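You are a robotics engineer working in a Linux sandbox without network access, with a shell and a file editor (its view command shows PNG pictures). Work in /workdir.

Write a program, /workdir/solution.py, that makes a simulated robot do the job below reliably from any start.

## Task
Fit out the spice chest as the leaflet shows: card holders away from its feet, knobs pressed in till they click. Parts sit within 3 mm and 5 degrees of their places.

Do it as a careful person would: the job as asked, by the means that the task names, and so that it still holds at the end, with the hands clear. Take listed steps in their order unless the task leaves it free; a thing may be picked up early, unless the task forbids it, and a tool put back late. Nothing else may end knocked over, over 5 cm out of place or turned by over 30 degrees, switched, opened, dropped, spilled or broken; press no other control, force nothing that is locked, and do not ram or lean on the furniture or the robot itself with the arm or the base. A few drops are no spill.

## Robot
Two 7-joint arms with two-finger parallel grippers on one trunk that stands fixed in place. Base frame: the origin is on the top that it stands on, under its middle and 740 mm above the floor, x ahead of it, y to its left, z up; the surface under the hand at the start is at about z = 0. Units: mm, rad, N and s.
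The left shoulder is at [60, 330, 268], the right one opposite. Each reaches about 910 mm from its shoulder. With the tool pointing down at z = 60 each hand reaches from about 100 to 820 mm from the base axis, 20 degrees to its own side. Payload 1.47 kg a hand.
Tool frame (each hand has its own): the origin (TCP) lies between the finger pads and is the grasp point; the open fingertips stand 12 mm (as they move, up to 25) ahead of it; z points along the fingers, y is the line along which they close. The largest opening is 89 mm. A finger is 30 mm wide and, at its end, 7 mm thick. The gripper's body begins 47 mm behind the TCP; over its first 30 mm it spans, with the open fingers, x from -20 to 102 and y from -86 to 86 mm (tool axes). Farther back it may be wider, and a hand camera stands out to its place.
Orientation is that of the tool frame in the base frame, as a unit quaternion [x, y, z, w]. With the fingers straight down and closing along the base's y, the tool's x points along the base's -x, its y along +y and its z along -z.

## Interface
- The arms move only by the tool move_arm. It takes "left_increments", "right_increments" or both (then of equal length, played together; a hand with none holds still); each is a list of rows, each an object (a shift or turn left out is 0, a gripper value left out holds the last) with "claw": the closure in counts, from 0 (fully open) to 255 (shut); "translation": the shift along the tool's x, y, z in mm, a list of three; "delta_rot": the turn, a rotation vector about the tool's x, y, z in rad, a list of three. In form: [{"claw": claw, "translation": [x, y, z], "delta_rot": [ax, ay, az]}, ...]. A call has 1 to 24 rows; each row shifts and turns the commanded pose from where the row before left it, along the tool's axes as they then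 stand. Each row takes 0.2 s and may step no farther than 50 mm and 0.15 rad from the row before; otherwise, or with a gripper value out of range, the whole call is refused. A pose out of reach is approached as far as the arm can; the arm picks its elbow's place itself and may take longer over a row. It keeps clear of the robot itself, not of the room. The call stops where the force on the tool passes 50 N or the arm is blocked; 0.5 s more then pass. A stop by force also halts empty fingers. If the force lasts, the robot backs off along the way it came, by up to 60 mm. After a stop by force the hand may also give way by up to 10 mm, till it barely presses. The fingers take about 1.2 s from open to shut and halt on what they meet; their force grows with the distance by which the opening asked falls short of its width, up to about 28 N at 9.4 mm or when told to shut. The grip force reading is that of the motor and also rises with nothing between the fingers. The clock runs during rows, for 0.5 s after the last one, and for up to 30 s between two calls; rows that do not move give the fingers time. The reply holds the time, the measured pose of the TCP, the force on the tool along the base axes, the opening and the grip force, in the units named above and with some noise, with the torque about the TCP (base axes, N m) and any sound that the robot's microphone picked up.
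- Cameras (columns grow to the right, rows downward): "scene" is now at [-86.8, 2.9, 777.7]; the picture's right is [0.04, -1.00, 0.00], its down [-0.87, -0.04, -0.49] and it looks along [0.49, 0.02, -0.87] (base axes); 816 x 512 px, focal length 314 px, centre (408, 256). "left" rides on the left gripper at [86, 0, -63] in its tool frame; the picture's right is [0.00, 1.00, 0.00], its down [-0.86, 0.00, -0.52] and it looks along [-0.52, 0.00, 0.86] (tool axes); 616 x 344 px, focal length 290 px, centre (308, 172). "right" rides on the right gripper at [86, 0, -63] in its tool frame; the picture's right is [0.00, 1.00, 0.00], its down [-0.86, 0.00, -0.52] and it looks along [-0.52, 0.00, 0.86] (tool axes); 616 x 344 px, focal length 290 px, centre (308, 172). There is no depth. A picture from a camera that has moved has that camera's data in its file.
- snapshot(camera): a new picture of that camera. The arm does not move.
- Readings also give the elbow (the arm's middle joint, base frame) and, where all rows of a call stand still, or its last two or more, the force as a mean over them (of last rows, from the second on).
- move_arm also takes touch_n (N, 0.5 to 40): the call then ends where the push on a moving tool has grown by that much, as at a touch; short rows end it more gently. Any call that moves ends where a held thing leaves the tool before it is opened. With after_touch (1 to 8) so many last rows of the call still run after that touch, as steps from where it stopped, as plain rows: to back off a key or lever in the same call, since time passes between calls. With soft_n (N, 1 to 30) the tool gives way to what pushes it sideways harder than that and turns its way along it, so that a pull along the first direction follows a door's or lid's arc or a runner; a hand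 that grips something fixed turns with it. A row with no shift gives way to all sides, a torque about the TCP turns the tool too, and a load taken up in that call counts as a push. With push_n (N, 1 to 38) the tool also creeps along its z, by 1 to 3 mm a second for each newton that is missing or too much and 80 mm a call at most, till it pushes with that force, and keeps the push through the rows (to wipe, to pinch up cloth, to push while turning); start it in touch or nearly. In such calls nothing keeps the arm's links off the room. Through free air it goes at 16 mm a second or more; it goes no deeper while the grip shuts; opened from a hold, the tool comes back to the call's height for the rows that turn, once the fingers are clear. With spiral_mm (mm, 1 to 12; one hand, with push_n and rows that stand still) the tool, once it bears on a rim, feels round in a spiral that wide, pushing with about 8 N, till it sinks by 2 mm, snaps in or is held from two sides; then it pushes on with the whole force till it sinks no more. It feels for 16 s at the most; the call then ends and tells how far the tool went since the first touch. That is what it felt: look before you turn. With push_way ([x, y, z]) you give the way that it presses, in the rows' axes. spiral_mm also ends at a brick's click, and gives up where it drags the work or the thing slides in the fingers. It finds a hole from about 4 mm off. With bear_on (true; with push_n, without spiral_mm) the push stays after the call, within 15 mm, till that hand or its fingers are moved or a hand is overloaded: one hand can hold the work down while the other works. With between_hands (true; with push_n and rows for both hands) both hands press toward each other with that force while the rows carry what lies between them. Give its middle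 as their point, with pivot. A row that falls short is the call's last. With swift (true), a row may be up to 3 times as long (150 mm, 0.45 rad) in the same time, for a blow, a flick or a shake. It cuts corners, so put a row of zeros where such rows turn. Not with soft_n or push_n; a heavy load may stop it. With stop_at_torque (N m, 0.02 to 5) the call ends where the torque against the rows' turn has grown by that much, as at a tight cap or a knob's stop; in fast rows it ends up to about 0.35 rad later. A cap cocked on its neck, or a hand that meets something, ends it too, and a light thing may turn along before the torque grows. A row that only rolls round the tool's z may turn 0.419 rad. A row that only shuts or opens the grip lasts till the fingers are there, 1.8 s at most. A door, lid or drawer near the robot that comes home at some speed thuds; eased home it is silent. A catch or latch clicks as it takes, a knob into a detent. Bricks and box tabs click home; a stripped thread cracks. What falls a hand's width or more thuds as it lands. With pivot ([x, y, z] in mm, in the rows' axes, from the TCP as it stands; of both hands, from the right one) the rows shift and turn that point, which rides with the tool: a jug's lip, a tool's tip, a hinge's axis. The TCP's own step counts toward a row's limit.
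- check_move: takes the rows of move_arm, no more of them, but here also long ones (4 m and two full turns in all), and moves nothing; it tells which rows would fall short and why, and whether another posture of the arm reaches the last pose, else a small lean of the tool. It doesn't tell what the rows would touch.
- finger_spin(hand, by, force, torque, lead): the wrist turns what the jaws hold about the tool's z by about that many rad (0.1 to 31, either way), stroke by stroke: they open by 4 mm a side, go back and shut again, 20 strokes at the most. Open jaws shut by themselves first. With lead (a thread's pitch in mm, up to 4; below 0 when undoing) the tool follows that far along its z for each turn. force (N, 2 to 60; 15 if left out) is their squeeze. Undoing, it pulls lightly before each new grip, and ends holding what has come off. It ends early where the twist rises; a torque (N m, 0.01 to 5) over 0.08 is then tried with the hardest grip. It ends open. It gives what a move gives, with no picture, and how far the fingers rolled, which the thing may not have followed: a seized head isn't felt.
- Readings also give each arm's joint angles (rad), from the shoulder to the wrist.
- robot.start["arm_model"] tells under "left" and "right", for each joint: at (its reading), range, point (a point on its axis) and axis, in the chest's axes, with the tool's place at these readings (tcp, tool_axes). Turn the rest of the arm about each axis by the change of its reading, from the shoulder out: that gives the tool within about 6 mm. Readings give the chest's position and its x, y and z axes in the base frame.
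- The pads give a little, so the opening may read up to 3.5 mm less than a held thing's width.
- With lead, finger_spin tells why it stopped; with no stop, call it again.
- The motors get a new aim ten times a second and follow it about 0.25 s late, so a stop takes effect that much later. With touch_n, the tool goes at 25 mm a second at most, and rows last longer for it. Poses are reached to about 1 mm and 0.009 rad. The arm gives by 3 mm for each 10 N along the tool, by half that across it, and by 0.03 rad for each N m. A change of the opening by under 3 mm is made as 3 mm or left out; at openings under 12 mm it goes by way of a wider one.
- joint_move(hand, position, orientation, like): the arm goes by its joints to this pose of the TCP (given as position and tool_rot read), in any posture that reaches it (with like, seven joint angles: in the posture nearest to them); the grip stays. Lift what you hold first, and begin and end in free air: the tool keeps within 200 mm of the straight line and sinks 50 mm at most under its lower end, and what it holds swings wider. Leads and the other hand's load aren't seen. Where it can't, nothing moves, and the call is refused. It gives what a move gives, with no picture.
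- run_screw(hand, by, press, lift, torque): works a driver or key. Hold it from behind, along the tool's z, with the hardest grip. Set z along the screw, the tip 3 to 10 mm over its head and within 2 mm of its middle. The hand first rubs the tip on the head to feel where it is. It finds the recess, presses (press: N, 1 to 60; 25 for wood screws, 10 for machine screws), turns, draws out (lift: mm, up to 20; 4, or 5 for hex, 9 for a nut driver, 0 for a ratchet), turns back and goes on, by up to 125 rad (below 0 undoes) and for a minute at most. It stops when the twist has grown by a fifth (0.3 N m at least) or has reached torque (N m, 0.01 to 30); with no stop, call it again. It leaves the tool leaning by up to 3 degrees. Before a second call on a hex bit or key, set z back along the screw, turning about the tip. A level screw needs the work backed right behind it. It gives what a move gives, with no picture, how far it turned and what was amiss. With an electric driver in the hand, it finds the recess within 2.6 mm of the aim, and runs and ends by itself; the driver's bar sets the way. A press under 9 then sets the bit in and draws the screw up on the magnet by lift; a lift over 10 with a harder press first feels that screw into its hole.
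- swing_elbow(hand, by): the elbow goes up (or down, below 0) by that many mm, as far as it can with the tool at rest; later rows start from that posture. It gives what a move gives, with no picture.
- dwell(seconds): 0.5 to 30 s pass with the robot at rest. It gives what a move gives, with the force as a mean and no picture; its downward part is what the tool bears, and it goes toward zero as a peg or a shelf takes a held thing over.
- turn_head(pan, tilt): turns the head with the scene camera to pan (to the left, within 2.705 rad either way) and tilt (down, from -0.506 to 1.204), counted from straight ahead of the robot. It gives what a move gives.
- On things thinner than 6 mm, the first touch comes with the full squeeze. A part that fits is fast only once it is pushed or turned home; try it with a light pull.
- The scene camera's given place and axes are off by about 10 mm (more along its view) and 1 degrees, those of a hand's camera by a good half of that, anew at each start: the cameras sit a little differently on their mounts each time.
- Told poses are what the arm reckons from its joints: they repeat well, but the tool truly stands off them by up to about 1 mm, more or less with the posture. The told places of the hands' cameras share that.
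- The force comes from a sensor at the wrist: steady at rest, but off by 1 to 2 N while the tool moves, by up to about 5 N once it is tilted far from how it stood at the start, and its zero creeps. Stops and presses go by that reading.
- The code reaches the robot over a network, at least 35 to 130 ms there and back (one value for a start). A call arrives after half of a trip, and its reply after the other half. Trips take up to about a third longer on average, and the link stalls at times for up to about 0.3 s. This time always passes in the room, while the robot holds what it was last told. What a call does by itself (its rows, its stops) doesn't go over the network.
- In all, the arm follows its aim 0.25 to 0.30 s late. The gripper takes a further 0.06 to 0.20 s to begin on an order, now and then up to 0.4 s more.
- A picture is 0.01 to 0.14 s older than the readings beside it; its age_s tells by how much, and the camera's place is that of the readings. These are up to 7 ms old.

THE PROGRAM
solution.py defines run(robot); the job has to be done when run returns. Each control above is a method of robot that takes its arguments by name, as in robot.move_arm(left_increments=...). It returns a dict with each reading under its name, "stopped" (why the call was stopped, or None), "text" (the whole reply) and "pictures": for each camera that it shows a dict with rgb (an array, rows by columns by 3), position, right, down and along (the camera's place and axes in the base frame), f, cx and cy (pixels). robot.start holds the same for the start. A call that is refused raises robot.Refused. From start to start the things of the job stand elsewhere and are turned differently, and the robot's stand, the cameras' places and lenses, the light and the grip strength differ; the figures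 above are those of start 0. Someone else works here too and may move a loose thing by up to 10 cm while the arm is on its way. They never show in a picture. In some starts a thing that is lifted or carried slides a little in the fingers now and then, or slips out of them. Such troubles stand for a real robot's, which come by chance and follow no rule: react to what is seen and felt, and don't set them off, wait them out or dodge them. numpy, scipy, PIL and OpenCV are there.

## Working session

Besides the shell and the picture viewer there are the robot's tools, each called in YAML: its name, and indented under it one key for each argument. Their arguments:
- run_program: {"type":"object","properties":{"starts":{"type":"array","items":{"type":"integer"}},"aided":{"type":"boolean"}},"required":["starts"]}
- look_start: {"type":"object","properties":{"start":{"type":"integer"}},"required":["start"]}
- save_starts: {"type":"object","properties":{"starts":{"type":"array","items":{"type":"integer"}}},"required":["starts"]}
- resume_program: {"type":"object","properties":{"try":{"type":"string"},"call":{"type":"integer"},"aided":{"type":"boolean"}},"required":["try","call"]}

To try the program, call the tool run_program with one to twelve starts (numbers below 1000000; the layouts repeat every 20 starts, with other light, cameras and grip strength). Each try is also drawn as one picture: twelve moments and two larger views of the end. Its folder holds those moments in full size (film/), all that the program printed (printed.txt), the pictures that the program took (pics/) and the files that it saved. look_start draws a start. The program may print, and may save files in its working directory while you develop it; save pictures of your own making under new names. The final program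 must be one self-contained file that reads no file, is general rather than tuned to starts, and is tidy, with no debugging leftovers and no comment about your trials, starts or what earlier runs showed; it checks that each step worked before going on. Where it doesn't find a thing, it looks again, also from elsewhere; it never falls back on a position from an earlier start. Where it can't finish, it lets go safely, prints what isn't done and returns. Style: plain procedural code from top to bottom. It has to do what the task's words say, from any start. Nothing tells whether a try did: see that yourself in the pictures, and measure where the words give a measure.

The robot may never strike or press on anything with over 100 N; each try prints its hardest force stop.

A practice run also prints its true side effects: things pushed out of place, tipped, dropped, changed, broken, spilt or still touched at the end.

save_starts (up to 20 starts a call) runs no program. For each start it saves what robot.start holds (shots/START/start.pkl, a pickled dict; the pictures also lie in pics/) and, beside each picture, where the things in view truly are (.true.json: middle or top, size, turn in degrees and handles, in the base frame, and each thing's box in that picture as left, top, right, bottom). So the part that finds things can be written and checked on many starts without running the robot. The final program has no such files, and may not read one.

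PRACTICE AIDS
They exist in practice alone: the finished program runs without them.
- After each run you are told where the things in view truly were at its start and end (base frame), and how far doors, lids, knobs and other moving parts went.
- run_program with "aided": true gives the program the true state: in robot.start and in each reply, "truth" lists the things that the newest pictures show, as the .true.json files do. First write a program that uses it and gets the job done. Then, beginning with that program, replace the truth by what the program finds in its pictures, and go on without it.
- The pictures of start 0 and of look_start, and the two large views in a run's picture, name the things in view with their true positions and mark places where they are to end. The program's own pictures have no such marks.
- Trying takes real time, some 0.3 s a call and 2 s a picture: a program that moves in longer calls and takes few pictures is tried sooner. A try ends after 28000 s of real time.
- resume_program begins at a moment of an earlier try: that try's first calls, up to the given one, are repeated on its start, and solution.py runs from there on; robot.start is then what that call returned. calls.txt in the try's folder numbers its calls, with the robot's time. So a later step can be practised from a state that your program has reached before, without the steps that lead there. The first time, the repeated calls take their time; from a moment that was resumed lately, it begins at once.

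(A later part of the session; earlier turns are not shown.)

```bash
cd /workdir && wc -l src/*.py && cat src/1_base.py src/2_world.py
```

```text
  214 src/1_base.py
  162 src/2_world.py
  217 src/3_motion.py
  377 src/4_vision.py
  401 src/5_finding.py
  353 src/6_handling.py
   83 src/7_job.py
 1807 total
"""Fits out the spice chest: long divider, short dividers, deep drawers, shallow drawers, knobs.

Poses are 4 x 4 matrices in mm. Every part is measured by fitting its model to pictures: where it
lies, again in the fingers, and once more in its place.
"""
import contextlib
import functools
import itertools

import cv2
import numpy as np
from scipy.optimize import least_squares
from scipy.sparse.csgraph import dijkstra
from scipy.spatial.transform import Rotation

HANDS = ("left", "right")
OTHER = {"left": "right", "right": "left"}
PARKED = np.array([0.0, -0.8, 0.0, 1.5, 0.0, 2.1, 0.0])
OPEN = 88.7
UP = np.array([0.0, 0.0, 1.0])


class Trouble(Exception):
    """A step did not work out."""


class Lost(Trouble):
    """The held part has left the fingers."""


# ---------------------------------------------------------------- poses

def shift(x=0.0, y=0.0, z=0.0):
    T = np.eye(4)
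    T[:3, 3] = x, y, z
    return T


def twist(step):
    """The pose for three shifts and a rotation vector."""
    T = shift(*step[:3])
    T[:3, :3] = Rotation.from_rotvec(step[3:]).as_matrix()
    return T


def turn(axis, degrees):
    T = np.eye(4)
    i, j = {"x": (1, 2), "y": (2, 0), "z": (0, 1)}[axis]
    T[i, i] = T[j, j] = np.cos(np.radians(degrees))
    T[j, i] = np.sin(np.radians(degrees))
    T[i, j] = -T[j, i]
    return T


def inv(T):
    return np.linalg.inv(T)


def apply(T, points):
    return np.asarray(points, float) @ np.swapaxes(T[..., :3, :3], -1, -2) + (
        T[:3, 3] if T.ndim == 2 else T[..., None, :3, 3])


def unit(v):
    v = np.asarray(v, float)
    return v / np.maximum(np.linalg.norm(v, axis=-1, keepdims=True), 1e-9)


def rotation_vector(T):
    return Rotation.from_matrix(T[..., :3, :3]).as_rotvec()


def heading(T):
    return np.degrees(np.arctan2(T[1, 0], T[0, 0]))


def apart(A, B):
    """The distance in mm and the angle in degrees between two poses."""
    return np.linalg.norm(A[:3, 3] - B[:3, 3]), np.degrees(np.linalg.norm(rotation_vector(inv(A) @ B)))


def frame_of(origin, axes):
    T = shift(*origin)
    T[:3, :3] = Rotation.from_matrix(np.transpose(axes)).as_matrix()
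    return T


def frame_along(origin, z):
    """A pose at origin whose z axis is z."""
    x = unit(np.cross(np.eye(3)[np.argmin(np.abs(z))], z))
    return frame_of(origin, [x, np.cross(unit(z), x), unit(z)])


def raised(T, height):
    return shift(z=height) @ T


def backed(tools, distance):
    """Tool poses drawn back upward, as steeply as they can without the fingers moving sideways."""
    tools = np.array(tools)
    tools[..., :3, 3] += distance * unit(UP - tools[..., :3, 1] * tools[..., 2:3, 1])
    return tools


DOWN = turn("x", 180)


# ---------------------------------------------------------------- the arms

def arm_chain(model, trunk):
    """The fixed transforms between an arm's joints, from the robot's own description."""
    frames = [trunk @ frame_along(p, a) for p, a in zip(model["point"], model["axis"])]
    frames.append(trunk @ frame_of(model["tcp"], model["tool_axes"]))
    links = [frames[0]] + [inv(a) @ b for a, b in zip(frames, frames[1:])]
    return {"links": links, "at": np.array(model["at"]), "range": np.array(model["range"]),
            "side": np.sign(frames[0][2, 2]), "shoulder": frames[1][:3, 3]}


def forward(arm, q):
    """Tool poses, joint points and joint axes for rows of joint angles."""
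    q = np.reshape(q, (-1, 7)) - arm["at"]
    T = np.tile(arm["links"][0], (len(q), 1, 1))
    points, axes = np.empty((2, len(q), 7, 3))
    for i in range(7):
        points[:, i], axes[:, i] = T[:, :3, 3], T[:, :3, 2]
        c, s = np.cos(q[:, i, None]), np.sin(q[:, i, None])
        T[:, :, 0], T[:, :, 1] = c * T[:, :, 0] + s * T[:, :, 1], c * T[:, :, 1] - s * T[:, :, 0]
        T = T @ arm["links"][i + 1]
    return T, points, axes


def inverse(arm, goals, seeds, swivel=1.0, steps=30):
    """Joint angles near the seeds that reach the goals, and which of them do so clear of the limits."""
    q = np.array(seeds, float)
    low, high = arm["range"][:, 0] + 0.1, arm["range"][:, 1] - 0.1
    low[3] = 0.62
    ease = np.array([1, 1, swivel, 1, 1, 1, 1.0])
    todo = np.arange(len(q))
    for _ in range(steps):
        T, points, axes = forward(arm, q[todo])
        error = np.hstack([(goals[todo, :3, 3] - T[:, :3, 3]) / 300,
                           rotation_vector(goals[todo, :3, :3] @ T[:, :3, :3].transpose(0, 2, 1))])
        off = np.abs(error).max(1) > 5e-4
        todo = todo[off]
        if not len(todo):
            break
        J = np.concatenate([np.cross(axes[off], T[off, None, :3, 3] - points[off]) / 300, axes[off]], 2) * ease[:, None]
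        step = ease * (J @ np.linalg.solve(J.transpose(0, 2, 1) @ J + 1e-3 * np.eye(6), error[off, :, None]))[..., 0]
        q[todo] += step * np.minimum(1, 0.5 / np.abs(step[:, :6]).max(1, keepdims=True).clip(1e-9))
        q[:, :6] = np.clip(q[:, :6], low[:6], high[:6])
    good = np.ones(len(q), bool)
    good[todo] = False
    if swivel < 1:
        q[:, 6] = (q[:, 6] + np.pi) % (2 * np.pi) - np.pi
    return q, good & (q[:, 6] > low[6]) & (q[:, 6] < high[6])


def postures(arm, goals, swivel):
    """Elbow-up postures for the goals, with the upper arm rolled by about swivel."""
    wrist = goals[:, :3, 3] - 240 * goals[:, :3, 2] - arm["shoulder"]
    seeds = np.tile([0.0, 0.2, swivel, 1.8, 0.0, 1.3, 0.0], (len(goals), 1))
    seeds[:, 0] = arm["side"] * np.arctan2(wrist[:, 1], wrist[:, 0]) - 0.8 * swivel
    T = forward(arm, seeds)[0]
    local = T[:, :3, :3].transpose(0, 2, 1) @ goals[:, :3, :3]
    seeds[:, 6] = arm["side"] * np.arctan2(local[:, 1, 0] - local[:, 0, 1], local[:, 0, 0] + local[:, 1, 1])
    return inverse(arm, goals, seeds, swivel=0.05)


# Balls that cover an arm: joint point, (axis, distance along it) twice, radius.
ARM_BALLS = [(1, 1, 0, 2, 0, 50), (1, 1, 40, 2, 0, 50), (1, 1, 78, 2, 0, 52), (1, 1, 78, 2, 50, 52),
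             (1, 1, 78, 2, 100, 52), (1, 1, 40, 2, 105, 50), (1, 1, 0, 2, 120, 48), (1, 1, 0, 2, 170, 47),
             (1, 1, 0, 2, 215, 47), (1, 1, 20, 2, 260, 50), (3, 3, 25, 2, 0, 47), (3, 3, -25, 2, 0, 45),
             (3, 3, -72, 2, 0, 45), (4, 3, -72, 4, -300, 45), (4, 3, -30, 4, -270, 47), (4, 3, 0, 4, -255, 45),
             (4, 3, 0, 4, -210, 44), (4, 3, 0, 4, -165, 44), (4, 5, -35, 4, -115, 40), (4, 5, -62, 4, -60, 38),
             (5, 5, -55, 6, 0, 42), (5, 5, -5, 6, 0, 46), (6, 5, 0, 6, -105, 48), (6, 5, 0, 6, -55, 46),
             (6, 5, 0, 6, -5, 44)]


def arm_balls(arm, q):
    """Tool poses and the balls (x, y, z, radius) round the arm's links."""
    T, points, axes = forward(arm, q)
    axes = axes * arm["side"]
    balls = np.empty((len(T), len(ARM_BALLS), 4))
    for k, (joint, a, along_a, b, along_b, radius) in enumerate(ARM_BALLS):
        balls[:, k, :3] = points[:, joint] + along_a * axes[:, a] + along_b * axes[:, b]
        balls[:, k, 3] = radius
    return T, balls


def tip_reach(width):
    """How far the fingertips stand ahead of the TCP: they swing on 55 mm links."""
    return np.sqrt(55.0 ** 2 - (width / 2 - 8.9) ** 2) - 30.0


def hand_balls(width):
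    """The balls round the gripper at an opening, in tool axes."""
    tip, half = tip_reach(width), width / 2
    balls = []
    for s in (-1, 1):
        balls += [(x, s * (half + 3.5), tip - z, 3.5) for x in (-12.5, -6, 0, 6, 12.5) for z in (3.5, 10)]
        balls += [(x, s * (half + 6.5), tip - z, 7) for x in (-10, 0, 10) for z in (19, 29, 39)]
        balls += [(x, s * (half + 10), tip - 50, 11) for x in (-8, 8)]
        balls += [(0, s * (half + 24), tip - 62, 13), (0, s * (half + 35), tip - 76, 14)]
        balls += [(x, s * y, -57, 13) for x in (-16, 16) for y in (14, 40)]
        balls += [(0, s * 22, z, 37) for z in (-85, -120)]
    balls += [(-46, 0, -95, 22), (-46, 0, -115, 22), (0, 0, -150, 42), (94, 0, -79, 22), (72, 0, -96, 12),
              (52, 0, -110, 12)]
    return np.array(balls, float)


def carried(T, balls):
    """Balls given in tool axes, at tool poses T."""
    radii = np.broadcast_to(balls[:, 3:], (len(T), len(balls), 1))
    return np.concatenate([apply(T, balls[:, :3]), radii], 2)


# ---------------------------------------------------------------- the things

RIM = 80.0
HEIGHT = 74.0
COLUMNS = (-60.0, 0.0, 60.0)
ROWS = {"deep drawer": -23.0, "shallow drawer": 37.0}
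DEPTHS = {"deep drawer": 61.0, "shallow drawer": 45.0}
HOLE = -4.0   # where a drawer's knob goes, from the middle of its front toward the card holder
DIVIDERS = ("long divider", "short divider")
DRAWERS = tuple(ROWS)
# The knob's outline from its tip to its crown: height above the shoulder it seats on, and radius.
KNOB = np.array([(-8, 0), (-8, 2.3), (-6.2, 3.8), (0, 3.8), (0, 7), (1.7, 7), (3.8, 5), (6.8, 5), (9.8, 9.5),
                 (18.3, 9.5), (21, 5.5), (22, 0)], float)
KNOB_HEAD = 14.0
RACK_SLOTS = (-65.0, 0.0, 65.0)
BLOCK_HOLES = [(x, y, 18.0) for x in (-42, 0, 42) for y in (-21, 21)]


def drawer_boxes(depth):
    y = depth / 2
    return [(-26.5, 26.5, -y, y, -10, 0, "red"), (-26.25, 26.25, 0.25 - y, y - 2.5, -HEIGHT, -10, "wood")]


def chest_boxes():
    boxes = [(-98, 98, -65, 71, 0, 6), (-98, 98, -65, -57.5, 0, RIM), (-98, 98, 63.5, 71, 0, RIM),
             (-98, -90.5, -65, 71, 0, RIM), (90.5, 98, -65, 71, 0, RIM)]
    for x0, x1 in ((-91, -33.5), (-26.5, 26.5), (33.5, 91)):
        boxes += [(x0, x1, -58, -54, 0, RIM), (x0, x1, 60, 64, 0, RIM)]
    for y0, y1 in ((-58, 7.5), (14.5, 64)):
        boxes += [(-91, -87, y0, y1, 0, RIM), (87, 91, y0, y1, 0, RIM)]
    boxes.append((-104, 104, 70.9, 79, 0, 83))
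    return [box + ("dark",) for box in boxes]


# Each thing as boxes (x from, to, y from, to, z from, to, colour). The origin of a divider or a drawer is the
# middle of its top. The chest's y runs away from its feet, a drawer's y toward its card holder.
SHAPES = {
    "chest": chest_boxes(),
    "long divider": [(-90, 90, -2.8, 2.8, -HEIGHT, -37, "wood")] + [
        (x0, x1, -2.8, 2.8, -38, 0, "wood") for x0, x1 in ((-90, -33.4), (-26.6, 26.6), (33.4, 90))],
    "short divider": [(-60, 60, -2.8, 2.8, -37, 0, "wood")] + [
        (x0, x1, -2.8, 2.8, -HEIGHT, -36, "wood") for x0, x1 in ((-60, 4.6), (11.4, 60))],
    "deep drawer": drawer_boxes(DEPTHS["deep drawer"]),
    "shallow drawer": drawer_boxes(DEPTHS["shallow drawer"]),
    "knob": [(-7.5, 7.5, -7.5, 7.5, 0, 21, "dark"), (-3, 3, -3, 3, -7, 0, "dark")],
    "rack": [(-99, 99, -85, 85, 0, 6, "wood")],
    "full rack": [(-99, 99, -85, 85, 0, 6, "wood")] + [(-60, 60, y - 3, y + 3, 5, RIM, "wood") for y in RACK_SLOTS],
    "block": [(-65, 65, -42, 42, 0, 18, "wood")],
    "leaflet": [(-210, 210, 0, 297, -3, 0, "white")],
    "back board": [(-730, 730, 0, 18, 0, 405, "wood")],
    "clutter": [(-55, 55, -55, 55, 0, 100, "other")],
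}
BORES = {"block": [(*hole, 4.5) for hole in BLOCK_HOLES], **{kind: [(0, HOLE, 0, 4.1)] for kind in DRAWERS}}
# What else belongs to a thing: the chest's feet and cleats, the rack's posts, the leaflet's prop.
BULK = {
    "chest": [(-83, -58, -79, -65, 0, 78), (58, 83, -79, -65, 0, 78),
              (-116, -98, -42, 42, 0, 22), (98, 116, -42, 42, 0, 22), (-42, 42, -83, -65, 0, 22), (-42, 42, 79, 97, 0, 22)],
    "rack": [(x - 12, x + 12, y + s - 5, y + s + 5, 0, 26) for x in (-43, 43) for y in RACK_SLOTS for s in (-9, 9)],
    "leaflet": [(-210, 210, 0, 297, -170, -3)],
    "back board": [(-2000, 2000, -12, 18, 0, 430)],
}

COUNTS = {"long divider": 1, "short divider": 2, "deep drawer": 3, "shallow drawer": 3, "knob": 6}
MIDDLE = {kind: (0, 0, KNOB_HEAD if kind == "knob" else -HEIGHT / 2) for kind in COUNTS}
# The ways in which a part may lie, the handiest first.
RESTS = {kind: [np.eye(4), turn("x", 90), turn("x", -90), turn("y", 90), turn("y", -90), turn("x", 180)] for kind in COUNTS}
RESTS["knob"] = [turn("y", 76), turn("y", 180)]

S = {}        # the robot, its latest readings, its arms and what is known about its cameras
THINGS = []   # each with its kind and pose; a held one also with its hand and its pose in that hand


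def new_thing(kind, pose):
    THINGS.append({"kind": kind, "pose": pose, "hand": None, "score": 1.0, "sure": False, "fails": 0, "tried": [],
                   "done": False})
    return THINGS[-1]


def forget(*things):
    THINGS[:] = [thing for thing in THINGS if not any(thing is one for one in things)]


def of_kind(*kinds):
    return [thing for thing in THINGS if thing["kind"] in kinds]


def loose(*kinds):
    return [thing for thing in of_kind(*kinds) if not thing["done"]]


def family(kind):
    """The kinds that look alike."""
    return DRAWERS if kind in DRAWERS else (kind,)


def middle_of(thing):
    return apply(thing["pose"], MIDDLE[thing["kind"]])


def lowest(kind, pose):
    """The height of a part's lowest point."""
    if kind == "knob":
        return (pose[2, 3] + KNOB[:, 0] * pose[2, 2] - KNOB[:, 1] * np.hypot(*pose[2, :2])).min()
    return min(apply(pose, list(itertools.product(box[0:2], box[2:4], box[4:6])))[:, 2].min() for box in SHAPES[kind])


def resting(kind, tipped):
    """The pose of a part that lies so tipped on the bench, with its middle over the origin."""
    pose = tipped @ inv(shift(*MIDDLE[kind]))
    return raised(pose, -lowest(kind, pose))


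def solid(pose, box, radius=0.0):
    """A box with rounded edges: the way into its axes, half its size, and the radius."""
    low, high = np.array(box[0:6:2], float), np.array(box[1:6:2], float)
    return inv(pose @ shift(*(low + high) / 2)), (high - low) / 2, radius


def solids_of(kind, pose):
    return [solid(pose, box) for box in SHAPES[kind] + BULK.get(kind, [])]


def robot_balls(hand, q):
    """A few balls round an arm and its hand."""
    T, balls = arm_balls(S["arms"][hand], q)
    gripper = np.array([(0, -45, -15, 35), (0, 45, -15, 35), (0, 0, -85, 70), (0, 0, -150, 45), (90, 0, -80, 30.0)])
    return np.vstack([balls[0], carried(T, gripper)[0]])


def obstacles(hand, without=None, other=PARKED):
    """All that this hand's arm must not touch, the bench first, with the other arm in the given posture."""
    solids = [solid(np.eye(4), (-3000, 3000, -3000, 3000, -500, 0)), solid(np.eye(4), (-150, 25, -15, 15, 0, 800), 20)]
    solids += [solid(shift(*arm["shoulder"][:2]), (0, 0, 0, 0, 0, 110), 68) for arm in S["arms"].values()]
    for thing in THINGS:
        if thing is not without and thing["hand"] != hand:
            solids += solids_of(thing["kind"], thing["pose"])
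    return solids + [solid(shift(*ball[:3]), (0,) * 6, ball[3] + 15) for ball in robot_balls(OTHER[hand], other)]


def clearance(balls, solids, enough=60.0):
    """For each row of balls, the smallest gap to the solids, up to enough."""
    gap = np.full(len(balls), float(enough))
    middle = balls[..., :3].mean(1)
    extent = (np.linalg.norm(balls[..., :3] - middle[:, None], axis=2) + balls[..., 3]).max(1)
    for into, half, radius in solids:
        rough = np.linalg.norm(np.maximum(np.abs(apply(into, middle)) - half, 0), axis=1) - radius - extent
        near = np.flatnonzero(rough < gap)
        if len(near):
            outside = np.maximum(np.abs(apply(into, balls[near, :, :3])) - half, 0)
            gap[near] = np.minimum(gap[near], (np.linalg.norm(outside, axis=2) - radius - balls[near, :, 3]).min(1))
    return gap


def part_balls(kind, pose):
    """Small balls spread through a part."""
    balls = []
    for box in SHAPES[kind]:
        steps = [np.linspace(a + 2.9, b - 2.9, int((b - a) / 22) + 2) for a, b in zip(box[0:6:2], box[1:6:2])]
        balls += itertools.product(*steps, [2.9])
    return carried(pose[None], np.array(balls))[0]
```

```bash
cd /workdir && cat src/3_motion.py
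```

```text
# ---------------------------------------------------------------- moving

def order(control, **arguments):
    """Calls a control and keeps its readings."""
    reply = getattr(S["robot"], control)(**arguments)
    S["reply"] = reply
    S["clicks"] += any(word in str(reply.get("heard")) for word in ("snap", "click"))
    for thing in THINGS:
        if thing["hand"]:
            thing["pose"] = tool(thing["hand"]) @ thing["held"]
    if reply["stopped"] and "as was asked" not in reply["stopped"]: log("   STOP:", reply["stopped"][:130]) #D
    return reply


def tool(hand):
    T = shift(*S["reply"][hand + "_position"])
    T[:3, :3] = Rotation.from_quat(S["reply"][hand + "_tool_rot"]).as_matrix()
    return T


def joints(hand):
    return np.array(S["reply"][hand + "_joint angles"])


def opening(hand):
    return S["reply"][hand + "_grip_width"]


def force(hand):
    return np.array(S["reply"].get(hand + "_mean force", S["reply"][hand + "_contact_force"]))


def load_of(hand):
    return next((thing for thing in THINGS if thing["hand"] == hand), None)


def check_load(hand):
    thing = load_of(hand)
    if thing and ("left the tool" in (S["reply"]["stopped"] or "") or opening(hand) < 2):
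        thing["hand"] = None
        raise Lost(f"the {thing['kind']} slipped out of the fingers")


def between(A, B, pace=45.0):
    """Poses on the straight way from A to B, each no more than one row from the last."""
    spin = rotation_vector(inv(A) @ B)
    count = int(max(apart(A, B)[0] / pace, np.linalg.norm(spin) / 0.14)) + 1
    way = []
    for share in np.arange(1, count + 1) / count:
        way.append(A @ twist(np.r_[0, 0, 0, spin * share]))
        way[-1][:3, 3] = A[:3, 3] + (B - A)[:3, 3] * share
    return way


def glide(hand, *poses, pace=30.0, rest=0, **options):
    """Moves the tool straight through the poses. Gives the reason why it stopped short, if it did."""
    way = [S["aim"][hand]]
    for pose in poses:
        way += between(way[-1], pose, pace)
    steps = [inv(a) @ b for a, b in zip(way, way[1:])] + [np.eye(4)] * rest
    rows = [{"translation": step[:3, 3].tolist(), "delta_rot": rotation_vector(step).tolist()} for step in steps]
    for first in range(0, len(rows), 24):
        stopped = order("move_arm", **{hand + "_increments": rows[first:first + 24]}, **options)["stopped"]
        S["aim"][hand] = tool(hand) if stopped or "soft_n" in options else way[-1]
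        check_load(hand)
        if stopped:
            return stopped
    return None


def set_fingers(hand, width):
    claw = int(np.clip(round((OPEN - width) / 0.349), 0, 255))
    order("move_arm", **{hand + "_increments": [{"claw": claw}]})


def posture_costs(hand, q, good, solids):
    """What speaks against each posture: things near the arm, joint limits, a stretched or folded arm, a straight wrist."""
    arm, costs = S["arms"][hand], np.full(len(q), np.inf)
    if good.any():
        q = q[good]
        gap = clearance(arm_balls(arm, q)[1], solids)
        spare = np.minimum(q - arm["range"][:, 0], arm["range"][:, 1] - q).min(1)
        excess = np.array([0.4 - spare, 0.95 - q[:, 3], q[:, 3] - 2.7, 0.45 - np.abs(q[:, 5])])
        costs[good] = np.where(gap > 12, 2 * (1 - gap / 60) ** 2, np.inf) + [6, 4, 6, 6] @ excess.clip(0)
    return costs


def reach(hand, goals, solids):
    """The best posture for each tool pose and its cost, which is infinite where there is none."""
    best, costs = np.zeros((len(goals), 7)), np.full(len(goals), np.inf)
    for swivel in (0.0, 0.5, -0.5, 1.0, -1.0):
        todo = np.flatnonzero(costs > abs(swivel) + 0.3)
        if len(todo):
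            q, good = postures(S["arms"][hand], goals[todo], swivel)
            cost = abs(swivel) + posture_costs(hand, q, good, solids)
            better = cost < costs[todo]
            best[todo[better]], costs[todo[better]] = q[better], cost[better]
    return best, costs


def route(hand, goal, attempt):
    """Postures that lead to the goal posture with the arm, the hand and its load clear of everything.

    Each attempt after the first takes another detour.
    """
    arm, solids, start = S["arms"][hand], obstacles(hand, other=joints(OTHER[hand])), joints(hand)
    surroundings = solids, solids + [solid(shift(*arm["shoulder"]), (0, 0, 0, 0, -160, 0), 60)]   # of the arm, of the hand
    balls, load = hand_balls(opening(hand)), load_of(hand)
    if load:
        balls = np.vstack([balls, part_balls(load["kind"], load["held"])])

    def bodies(q):
        T, links = arm_balls(arm, q)
        return links, carried(T, balls)

    def fitting(q, margin):
        """Which postures keep the margin. Near an end of the way that has less, it is enough to draw off."""
        good = np.ones(len(q), bool)
        for body, end, room, around in zip(bodies(q), ends, rooms, surroundings):
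            moved = np.linalg.norm(body[:, None, :, :3] - end[..., :3], axis=3)
            body[..., 3] += np.minimum((room[:, None] + 0.1 * moved).min(1), margin)
            good &= clearance(body, around, 1) > 0
        return good

    @functools.cache
    def free(a, b):
        q = np.linspace(nodes[a], nodes[b], int(np.abs((nodes[b] - nodes[a]) * sway).max() / 0.03) + 4)
        return fitting(q[2::7], margin).all() and fitting(q, margin).all()

    ends, sway = bodies(np.array([start, goal])), np.array([1, 1, 1, 1, 0.5, 0.5, 0.3])
    rooms = [clearance(end, around, 23) - 3 for end, around in zip(ends, surroundings)]
    chance = np.random.default_rng(attempt)
    for margin, count in ((30, 0), (30, 150), (12, 400)):
        vias = (start + (goal - start) * chance.uniform(-0.3, 1.3, (count, 1)).clip(0, 1)
                + chance.normal(0, sway, (count, 7)) * chance.choice([0.12, 0.3, 0.6], (count, 1)))
        vias = vias[((vias > arm["range"][:, 0] + 0.12) & (vias < arm["range"][:, 1] - 0.12)).all(1) & (vias[:, 3] > 0.7)]
        vias = vias[(forward(arm, vias)[0][:, 2, 2] < -0.2) & fitting(vias, margin + 5)]
        nodes = np.vstack([start, goal, vias])
        lengths = np.linalg.norm(nodes[:, None] - nodes, axis=2) + 0.5
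        if attempt > 1:
            lengths[0, 1] = lengths[1, 0] = np.inf
        free.cache_clear()
        for _ in range(2 * count + 1):
            after, way = dijkstra(lengths, indices=1, return_predecessors=True)[1], [0]
            while after[way[-1]] >= 0:
                way.append(after[way[-1]])
            blocked = next((step for step in zip(way, way[1:]) if not free(*step)), None)
            if not blocked:
                break
            lengths[blocked] = lengths[blocked[::-1]] = np.inf
        if not blocked and way[-1] == 1:
            return nodes[way]
    raise Trouble("no free way for the arm")


def legs(arm, a, b):
    """Splits a swing until the tool keeps close to the straight line in each piece."""
    path = forward(arm, np.linspace(a, b, 9))[0][:, :3, 3]
    bow = path - np.linspace(path[0], path[-1], 9)
    if np.abs(b - a)[:6].max() < 1.2 and abs(b - a)[6] < 2.8 and np.abs(bow).max() < 80 and bow[:, 2].min() > -25:
        return [b]
    return legs(arm, a, (a + b) / 2) + legs(arm, (a + b) / 2, b)


def in_posture(hand, q, slack=30):
    """Whether every link of the arm is about where these joint angles put it."""
    wanted, found = arm_balls(S["arms"][hand], [q, joints(hand)])[1]
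    return np.linalg.norm(wanted - found, axis=1).max() < slack and abs(joints(hand) - q)[4:].max() < 0.5


def swing(hand, q, pose):
    """One move by the joints. Tells whether the robot took it."""
    try:
        stopped = order("joint_move", hand=hand, position=pose[:3, 3].tolist(), like=q.tolist(),
                        orientation=Rotation.from_matrix(pose[:3, :3]).as_quat().tolist())["stopped"]
    except S["robot"].Refused:
        log("   refused", joints(hand), q) #D
        return False
    S["aim"][hand] = tool(hand) if stopped else pose
    check_load(hand)
    if stopped:
        raise Trouble(f"the {hand} arm met something")
    return True


def travel(hand, goal, pose=None):
    """Swings the arm to a posture; pose is the exact tool pose that it stands for."""
    arm = S["arms"][hand]
    for attempt in range(5):
        way = route(hand, goal, attempt)
        stops = [q for a, b in zip(way, way[1:]) for q in legs(arm, a, b)]
        for q in stops:
            last = q is stops[-1]
            if not swing(hand, q, pose if last and pose is not None else forward(arm, q)[0][0]):
                break
            if not in_posture(hand, q, 60 if last else 30):
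                log("   posture off", joints(hand) - q, q) #D
                break
        else:
            return
    raise Trouble(f"the {hand} arm cannot swing there")


def go(hand, pose):
    """Brings the tool to a pose by a free way, with the other arm parked."""
    q, cost = reach(hand, pose[None], obstacles(hand))
    if not np.isfinite(cost[0]):
        raise Trouble("out of reach")
    park(OTHER[hand])
    travel(hand, q[0], pose)


def park(hand):
    if not in_posture(hand, PARKED):
        travel(hand, PARKED)
```

```bash
cd /workdir && cat src/4_vision.py
```

```text
# ---------------------------------------------------------------- fitting models to pictures

COLOURS = (None, "grey", "white", "wood", "dark", "red", "other")
PLANAR = np.array([15, 15, 1e-3, 1e-5, 1e-5, 0.2])   # how far a standing thing's pose may give in a fit


def ramp(value, zero, one):
    return np.clip((value - zero) / (one - zero), 0, 1)


def camera_pose(shot):
    return frame_of(shot["position"], [shot["right"], shot["down"], shot["along"]])


def picture_from(camera, shot):
    """A picture with its camera's pose, its edges and how well each pixel matches each colour."""
    told = tool(camera) @ S["eye"][camera] if camera in HANDS else camera_pose(shot)
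    rgb = cv2.GaussianBlur(np.asarray(shot["rgb"], np.float32), (0, 0), 0.7)
    value = rgb.mean(2)
    warm, yellow = np.log((rgb[..., 0] + 4) / (rgb[..., 1] + 4)), np.log((rgb[..., 1] + 4) / (rgb[..., 2] + 4))
    grey = (np.abs(warm - 0.04) < 0.14) & (np.abs(yellow - 0.04) < 0.14) & (value > 60) & (value < 200)
    cast = [np.median(np.r_[part[grey][::5], np.full(500, usual)]) for part, usual in ((warm, 0.09), (yellow, 0.1), (value, 130))]
    warm, yellow, light = warm - cast[0], yellow - cast[1], value / cast[2]
    hue, strength = np.degrees(np.arctan2(yellow, warm)), np.hypot(warm, yellow)
    colours = [np.zeros_like(value),
               ramp(strength, 0.2, 0.1),
               ramp(strength, 0.25, 0.15) * ramp(light, 1.1, 1.3),
               np.maximum(ramp(strength, 0.08, 0.16) * ramp(hue, 42, 52) * ramp(hue, 120, 100),
                          ramp(light, 1.25, 1.4) * ramp(yellow - warm, 0.03, 0.08)),
               ramp(strength, 0.1, 0.22) * ramp(hue, 18, 28) * ramp(hue, 62, 50) * ramp(light, 1.05, 0.8),
               ramp(strength, 0.22, 0.36) * ramp(hue, 36, 29) * ramp(hue, -10, 0) * ramp(light, 0.2, 0.3),
               np.maximum(ramp(strength, 0.15, 0.25), ramp(light, 1.3, 1.45))]
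    across, down = (cv2.Sobel(rgb, cv2.CV_32F, *way, scale=0.125) for way in ((1, 0), (0, 1)))
    slopes = np.dstack([(across * across).sum(2), 2 * (across * down).sum(2), (down * down).sum(2)])
    slopes /= (slopes[..., 0] + slopes[..., 2] + (0.05 * (value + 40)) ** 2)[..., None]
    picture = {"camera": camera, "told": told, "pose": told @ twist(S["mount"][camera]), "f": shot["f"], "rgb": rgb,
               "centre": np.array([shot["cx"], shot["cy"]]) - 0.5, "colours": np.dstack(colours), "slopes": slopes}
    if camera in HANDS:
        picture["robot"] = hand_solids(camera)[:4] + hand_solids(OTHER[camera])
    else:
        picture["robot"] = [solid(np.eye(4), (-90, 30, -25, 25, 0, 280))] + [
            solid(shift(*ball[:3]), (0,) * 6, 0.9 * ball[3]) for hand in HANDS for ball in robot_balls(hand, joints(hand))]
    return picture


def look(camera):
    return picture_from(camera, S["robot"].snapshot(camera=camera)["pictures"][camera])


def hand_solids(hand):
    """What a hand hides in a picture: its fingers, then its body and its camera."""
    tip, half = tip_reach(opening(hand)), opening(hand) / 2
    boxes = [(-16, 16, *sorted((side * (half + 1), side * (half + thick))), -47, tip - back)
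             for side in (-1, 1) for thick, back in ((7, 0), (14, 11))]
    boxes += [(-14, 14, -half - 48, half + 48, -70, tip - 48), (-45, 45, -55, 55, -260, -47), (45, 113, -17, 17, -115, -65)]
    return [solid(tool(hand), box, 1.5) for box in boxes]


def pixels(picture, points):
    """Where points in the camera's axes show in its picture."""
    return points[..., :2] / np.maximum(points[..., 2:], 1) * picture["f"] + picture["centre"]


def within(picture, at, border=3):
    return ((at >= border) & (at <= np.array(picture["rgb"].shape[1::-1]) - 1 - border)).all(-1)


def sample(image, at, way=cv2.INTER_LINEAR):
    at = at.astype(np.float32)
    return cv2.remap(image, at[..., 0], at[..., 1], way, borderMode=cv2.BORDER_REPLICATE)


def first_hit(eye, points, solids, grow=0.0):
    """At what share of the way from the eye to each point the first solid lies."""
    hit = np.full(len(points), np.inf)
    if not len(points):
        return hit
    middle = points.mean(0)
    spread = np.linalg.norm(points - middle, axis=1).max()
    sight = np.linspace(eye, middle, 12)
    for into, half, radius in solids:
        half = half + radius + grow - 0.05
        if np.linalg.norm(np.maximum(np.abs(apply(into, sight)) - half, 0), axis=1).min() < spread + 50:
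            start = apply(into, eye)
            way = apply(into, points) - start + 1e-9
            one, other = (-half - start) / way, (half - start) / way
            enter, leave = np.minimum(one, other).max(1), np.maximum(one, other).min(1)
            hit = np.where((enter < leave) & (leave >= 0), np.minimum(hit, enter), hit)
    return hit


def unhidden(eye, points, solids, grow=0.0):
    """Which points the eye sees past the solids."""
    return first_hit(eye, points, solids, grow) > 1


def hiders(picture, without=None):
    return picture["robot"] + [one for thing in THINGS if thing is not without and thing["kind"] != "clutter"
                               for one in solids_of(thing["kind"], thing["pose"])]


@functools.cache
def box_model(kind):
    """Points on a shape's edges with their directions, and points on its skin with their colours."""
    boxes = SHAPES[kind]
    low, high = (np.array([box[first:6:2] for box in boxes], float) for first in (0, 1))
    size = np.linalg.norm(high.max(0) - low.min(0))

    def colour_at(points):
        found = np.zeros(len(points), int)
        for box, a, b in zip(boxes, low, high):
            found[((points > a) & (points < b)).all(1)] = COLOURS.index(box[6])
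        return found

    def spaced(a, b, step):
        count = max(round((b - a) / step), 1)
        return a + (np.arange(count) + 0.5) * (b - a) / count

    edges, skin = [], []
    for (box, a, b), axis in itertools.product(zip(boxes, low, high), range(3)):
        along, u, v = np.roll(np.eye(3), -axis, 0) * [[1], [0.1], [0.1]]
        grid = [spaced(a[i], b[i], size / 55) if i == axis else (a[i], b[i]) for i in range(3)]
        points = np.array(list(itertools.product(*grid)))
        q = [colour_at(points + s * u + t * v) for s in (-1, 1) for t in (-1, 1)]
        flat = ((q[0] == q[1]) & (q[2] == q[3])) | ((q[0] == q[2]) & (q[1] == q[3]))
        edges += [np.r_[point, along] for point in points[~flat]]
        grid = [(a[i], b[i]) if i == axis else spaced(a[i], b[i], size / 9) for i in range(3)]
        points = np.array(list(itertools.product(*grid)))
        bare = colour_at(points + 0.1 * along) * colour_at(points - 0.1 * along) == 0
        skin += [np.r_[point, COLOURS.index(box[6])] for point in points[bare]]
    for x, y, z, radius in BORES.get(kind, []):
        edges += [(x + radius * np.cos(t), y + radius * np.sin(t), z, -np.sin(t), np.cos(t), 0) for t in np.arange(16) * np.pi / 8]
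    skin = np.array(skin)
    if kind in DRAWERS:
        card = DEPTHS[kind] / 2 - 8.7
        skin = skin[(skin[:, 2] < 0) | (np.abs(skin[:, 0]) > 15) | (np.abs(skin[:, 1] - card) > 6)]
        skin = np.vstack([skin, [(x, card + y, 1, COLOURS.index("white")) for x in range(-10, 11, 4) for y in (-1.5, 1.5)]])
    return np.unique(np.round(edges, 3), axis=0), skin


@functools.cache
def knob_model():
    """A grid of points on the knob with their normals."""
    length = np.r_[0, np.cumsum(np.linalg.norm(np.diff(KNOB, axis=0), axis=1))]
    line = np.column_stack([np.interp(np.arange(0, length[-1], 0.5), length, column) for column in KNOB.T])
    dz, dr = unit(np.gradient(line, axis=0)).T
    angle = np.arange(48) * np.pi / 24

    def turned(z, r):
        return np.dstack([np.outer(r, np.cos(angle)), np.outer(r, np.sin(angle)), np.outer(z, np.ones(48))])

    return turned(*line.T), turned(-dr, dz)


# Points on the outline of the open fingers, with its direction there, in tool axes.
FINGER_EDGES = np.array([point for s in (-1, 1) for point in (
    [(x, 44.4 * s, 10.2, 1, 0, 0) for x in range(-11, 12)] + [(-14.5, 44.4 * s, z, 0, 0, 1) for z in range(-16, 9)]
    + [(15.8, 51.4 * s, z / 2, 0, 0, 1) for z in range(4, 17)] + [(14.2, y / 4 * s, 10.85, 0, 1, 0) for y in range(188, 200)])])


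def outward(kind, eye):
    """The edges and the skin of a shape that face an eye, all in the shape's axes."""
    if kind == "fingers":
        return FINGER_EDGES, None
    if kind != "knob":
        own = [solid(np.eye(4), box) for box in SHAPES[kind]]
        return [part[unhidden(eye, part[:, :3], own)] for part in box_model(kind)]
    points, normals = knob_model()
    facing = ((eye - points) * normals).sum(2) > 0
    rim = (facing != np.roll(facing, 1, 1)) | (facing != np.vstack([facing[:1], facing[:-1]]))
    rays = unit(points[rim] - eye)
    probes = (points[rim] + 0.5 * normals[rim])[:, None] + np.arange(-25.0, 25)[:, None] * rays[:, None]
    free = (np.hypot(probes[..., 0], probes[..., 1]) >= np.interp(probes[..., 2], *KNOB.T)).all(1)
    skin = 0.8 * points[::3, ::4][facing[::3, ::4]] + [0, 0, 2]
    return (np.hstack([points[rim], unit(np.cross(normals[rim], rays))])[free],
            np.c_[skin, np.full(len(skin), COLOURS.index("dark"))])


def image_normals(picture, seen, edges):
    at = pixels(picture, apply(seen, edges[:, :3]))
    along = unit(pixels(picture, apply(seen, edges[:, :3] + 0.1 * edges[:, 3:])) - at)
    return at, np.c_[-along[:, 1], along[:, 0]]


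def scores(picture, kind, pose, solids, shifts=np.zeros((1, 3))):
    """How well edges and colours match with the shape at each shift from the pose, and how much of it shows."""
    eye, seen = picture["pose"][:3, 3], inv(picture["pose"]) @ pose
    total, shown = 1, 0
    for part in outward(kind, apply(inv(pose), eye)):
        part = part[::len(part) // 130 + 1] if len(shifts) > 1 else part
        at = pixels(picture, apply(seen, part[:, :3]) + (shifts @ picture["pose"][:3, :3])[:, None])
        shows = within(picture, at) & unhidden(eye, apply(pose, part[:, :3]), solids)
        column, row = np.where(shows, np.moveaxis(at, 2, 0) + 0.5, 0).astype(int)
        if part.shape[1] == 6:
            x, y = image_normals(picture, seen, part)[1].T
            match = (picture["slopes"][row, column] * np.c_[x * x, x * y, y * y]).sum(2)
        else:
            match = picture["colours"][row, column, part[:, 3].astype(int)]
        total *= np.sqrt(np.where(shows, match, 0.4).mean(1).clip(0))
        shown += 0.5 * shows.mean(1)
    return total, shown


def search(picture, kind, poses, span, solids, plane=np.eye(3)[:2]):
    """The best match among the poses, each shifted by up to span in a plane: its score and pose."""
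    best = (0.0, poses[0])
    for pose in poses:
        step = max(1.5 * np.linalg.norm(pose[:3, 3] - picture["pose"][:3, 3]) / picture["f"], span / 12)
        steps = np.arange(-round(span / step), round(span / step) + 1) * step
        shifts = np.array(list(itertools.product(steps, steps))) @ plane
        match = scores(picture, kind, pose, solids, shifts)[0]
        if match.max() > best[0]:
            best = (match.max(), shift(*shifts[match.argmax()]) @ pose)
    return best


def edge_near(picture, at, normals, width):
    """The nearest clear edge across each point: its offset in pixels, and whether there is one."""
    steps = np.arange(-width - 1, width + 1.01, 0.5)
    profile = sample(picture["rgb"], at[:, None] + steps[:, None] * normals[:, None], cv2.INTER_CUBIC)
    slope = np.linalg.norm(profile[:, 2:] - profile[:, :-2], axis=2)
    before, peak, after = slope[:, :-2], slope[:, 1:-1], slope[:, 2:]
    merit = np.where((peak >= before) & (peak > after), peak * np.exp(-(steps[2:-2] / width) ** 2), 0)
    pick = np.arange(len(at)), merit.argmax(1)
    offset = steps[2:-2][pick[1]] + 0.25 * (before - after)[pick] / np.minimum((before - 2 * peak + after)[pick], -1e-6)
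    return offset, (merit[pick] > 0) & (peak[pick] > 0.035 * (profile.mean((1, 2)) + 60))


def fit(views, give, widths=(4, 2.5, 1.5, 1.5)):
    """Adjusts parameters, each free by about its give, until the shapes' edges lie on those of the pictures.

    A view is a picture, a kind, the solids that may hide it, and its pose in the camera's axes as a function
    of the parameters. Gives the parameters and the share of the edge points that were found in place.
    """
    x = np.zeros(len(give))
    for width in widths:
        pairs, count = [], 0
        for picture, kind, solids, seen in views:
            T = seen(x)
            edges = outward(kind, inv(T)[:3, 3])[0]
            at, normals = image_normals(picture, T, edges)
            shows = within(picture, at) & unhidden(picture["pose"][:3, 3], apply(picture["pose"] @ T, edges[:, :3]), solids)
            if shows.any():
                edges, at, normals, count = edges[shows], at[shows], normals[shows], count + shows.sum()
                offset, found = edge_near(picture, at, normals, width * (3 if kind == "fingers" else 1))
                pairs.append((picture, seen, edges[found, :3], normals[found], ((at * normals).sum(1) + offset)[found]))
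        if not pairs:
            return x, 0.0

        def misses(y):
            return np.concatenate([(pixels(picture, apply(seen(y), points)) * normals).sum(1) - where
                                   for picture, seen, points, normals, where in pairs])

        miss = misses(x)
        J = np.column_stack([(misses(x + 1e-3 * nudge) - miss) * 1e3 for nudge in np.diag(give)])
        step = np.zeros(len(x))
        for _ in range(6):
            weight = 1 / (1 + ((miss + J @ step) / (0.25 * width)) ** 2)
            step = -np.linalg.solve(J.T @ (weight[:, None] * J) + np.eye(len(x)), J.T @ (weight * miss) + x / give)
        x = x + step * give
    S["last fit"] = pairs, x #D
    return x, (np.abs(miss + J @ step) < 0.8).sum() / count


def nudged(pose, step):
    """The pose moved by a step along, and turned about, the room's axes through its own origin."""
    T = twist(np.r_[0, 0, 0, step[3:]]) @ pose
    T[:3, 3] = pose[:3, 3] + step[:3]
    return T


def refine(picture, kind, pose, solids, give=PLANAR, **options):
    into = inv(picture["pose"])
    x, share = fit([(picture, kind, solids, lambda x: into @ nudged(pose, x))], give, **options)
    return nudged(pose, x), share


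def match_near(picture, kind, poses, span, solids):
    """Searches coarsely, then finely, then fits. Gives the score, how much shows, and the pose."""
    pose = search(picture, kind, poses, span, solids)[1]
    pose = search(picture, kind, turns(pose, range(-6, 7, 2)), 5, solids)[1]
    pose = refine(picture, kind, pose, solids)[0]
    score, shown = scores(picture, kind, pose, solids)
    return score[0], shown[0], pose


def colour_of(picture, colour):
    return np.ascontiguousarray(picture["colours"][..., COLOURS.index(colour)])


def patches(picture, mask, height, size, solids, least=0.45):
    """Places at a height where the mask shows a patch of about this size that the solids do not hide."""
    step = max(size / 8, 2.5)
    grid = np.dstack(np.meshgrid(np.arange(-100, 1100, step), np.arange(-750, 750, step), [height])).astype(float)
    at = pixels(picture, apply(inv(picture["pose"]), grid))
    match = sample(mask, at) * within(picture, at)
    match[match > 0] *= unhidden(picture["pose"][:3, 3], grid[match > 0], solids, 3.0)
    match = cv2.GaussianBlur(match, (0, 0), 0.3 * size / step, borderType=cv2.BORDER_CONSTANT)
    tops = (match >= cv2.dilate(match, np.ones((7, 7)))) & (match > least)
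    return grid[tops][np.argsort(-match[tops])]


def turns(pose, degrees):
    return [nudged(pose, np.radians([0, 0, 0, 0, 0, angle])) for angle in degrees]


def rough_judge(picture, kind, solids):
    """A quick and forgiving score for many poses at once, as a function of the poses and of the blur in pixels."""
    grid = np.dstack(np.meshgrid(*(np.arange(1, size + 1, 3) for size in picture["rgb"].shape[1::-1])))
    rays = np.c_[(grid.reshape(-1, 2) - picture["centre"]) / picture["f"], np.ones(grid[..., 0].size)]
    depth = 1000 * first_hit(picture["pose"][:3, 3], apply(picture["pose"], 1000 * rays), solids, 2.0).reshape(grid.shape[:2])
    strength, gaps = picture["slopes"] @ [1, 0, 1], []
    for angle in np.arange(12) * np.pi / 12:
        across = picture["slopes"] @ [np.sin(angle) ** 2, -np.sin(angle) * np.cos(angle), np.cos(angle) ** 2]
        edge = cv2.morphologyEx(np.uint8((strength > 0.3) & (across > 0.94 * strength)), cv2.MORPH_OPEN, np.ones((2, 2)))
        gaps.append(cv2.distanceTransform(1 - edge, cv2.DIST_L2, 3))
    gaps, parts = np.dstack(gaps), [np.random.default_rng(0).permutation(part)[:count] for part, count in zip(box_model(kind), (70, 50))]
    low, high = (np.array([box[first:6:2] for box in SHAPES[kind]]) for first in (0, 1))
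    middle, half = (low.min(0) + high.max(0)) / 2, (high.max(0) - low.min(0)) / 2

    def judge(poses, blur):
        seen, total = inv(picture["pose"]) @ poses, 1
        for part in parts:
            side = np.where(np.abs(part[:, :3] - middle) > half - 2.6, np.sign(part[:, :3] - middle), 0)
            facing = ((inv(seen)[:, None, :3, 3] - part[:, :3]) * side > 0).any(2)
            points = apply(seen, part[:, :3])
            at = pixels(picture, points)
            inside = within(picture, at)
            column, row = np.where(inside, np.moveaxis(at, 2, 0) + 0.5, 0).astype(int)
            if part.shape[1] == 6:
                along = pixels(picture, apply(seen, part[:, :3] + part[:, 3:])) - at
                way = np.round(np.arctan2(along[..., 1], along[..., 0]) * 12 / np.pi).astype(int) % 12
                match = 1 / (1 + (gaps[row, column, way] / blur) ** 2)
            else:
                match = picture["colours"][row, column, part[:, 3].astype(int)]
            match = np.where(inside & (points[..., 2] < depth[row // 3, column // 3]), match, 0.35)
            total *= 0.05 + (match * facing).sum(1) / (facing.sum(1) + 1)
        return total

    return judge


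def tumbled(pictures, screens, kind, place):
    """Poses that match the pictures for a part that lies propped any way near a place, by a narrowing random search."""
    judges = [rough_judge(picture, kind, solids) for picture, solids in zip(pictures, screens)]
    chance, centring = np.random.default_rng(0), shift(*-np.array(MIDDLE[kind]))

    def rated(middles, spins, blur):
        poses = np.tile(np.eye(4), (len(middles), 1, 1))
        poses[:, :3, :3], poses[:, :3, 3] = Rotation.from_quat(spins).as_matrix(), middles
        return np.prod([judge(poses @ centring, blur) for judge in judges], 0)

    middles = np.c_[place[:2] + chance.normal(0, 35, (20000, 2)), chance.triangular(0, 30, 140, 20000)]
    spins = unit(chance.normal(size=(20000, 4)))
    for keep, steps, stride, blur in ((1000, 15, 10, 12), (300, 40, 6, 8), (80, 80, 3, 5), (12, 100, 1, 3)):
        merit = rated(middles, spins, blur)
        best = np.argsort(-merit)[:keep]
        middles, spins, merit = middles[best], spins[best], merit[best]
        for _ in range(steps):
            step = chance.normal(0, stride, (keep, 7)) * (chance.random((keep, 7)) < 0.6)
            tried = middles + step[:, :3], unit(spins + step[:, 3:] / 110)
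            new = rated(*tried, blur)
            better = new > merit
            middles[better], spins[better], merit[better] = tried[0][better], tried[1][better], new[better]
    found = []
    for k in np.argsort(-merit):
        pose = shift(*middles[k]) @ twist(np.r_[0, 0, 0, Rotation.from_quat(spins[k]).as_rotvec()])
        if all(apart(pose, other)[0] > 5 for other in found):
            found.append(pose)
    poses = []
    for pose, flip in itertools.product(found[:3], (np.eye(4), turn("x", 180), turn("y", 180), turn("z", 180))):
        views = [(picture, kind, solids, lambda x, into=inv(picture["pose"]) @ pose @ flip: into @ twist(x) @ centring)
                 for picture, solids in zip(pictures, screens)]
        poses.append(pose @ flip @ twist(fit(views, np.array([4, 4, 4, 0.1, 0.1, 0.1]), (6, 4, 2.5, 1.5))[0]) @ centring)
    return poses
```

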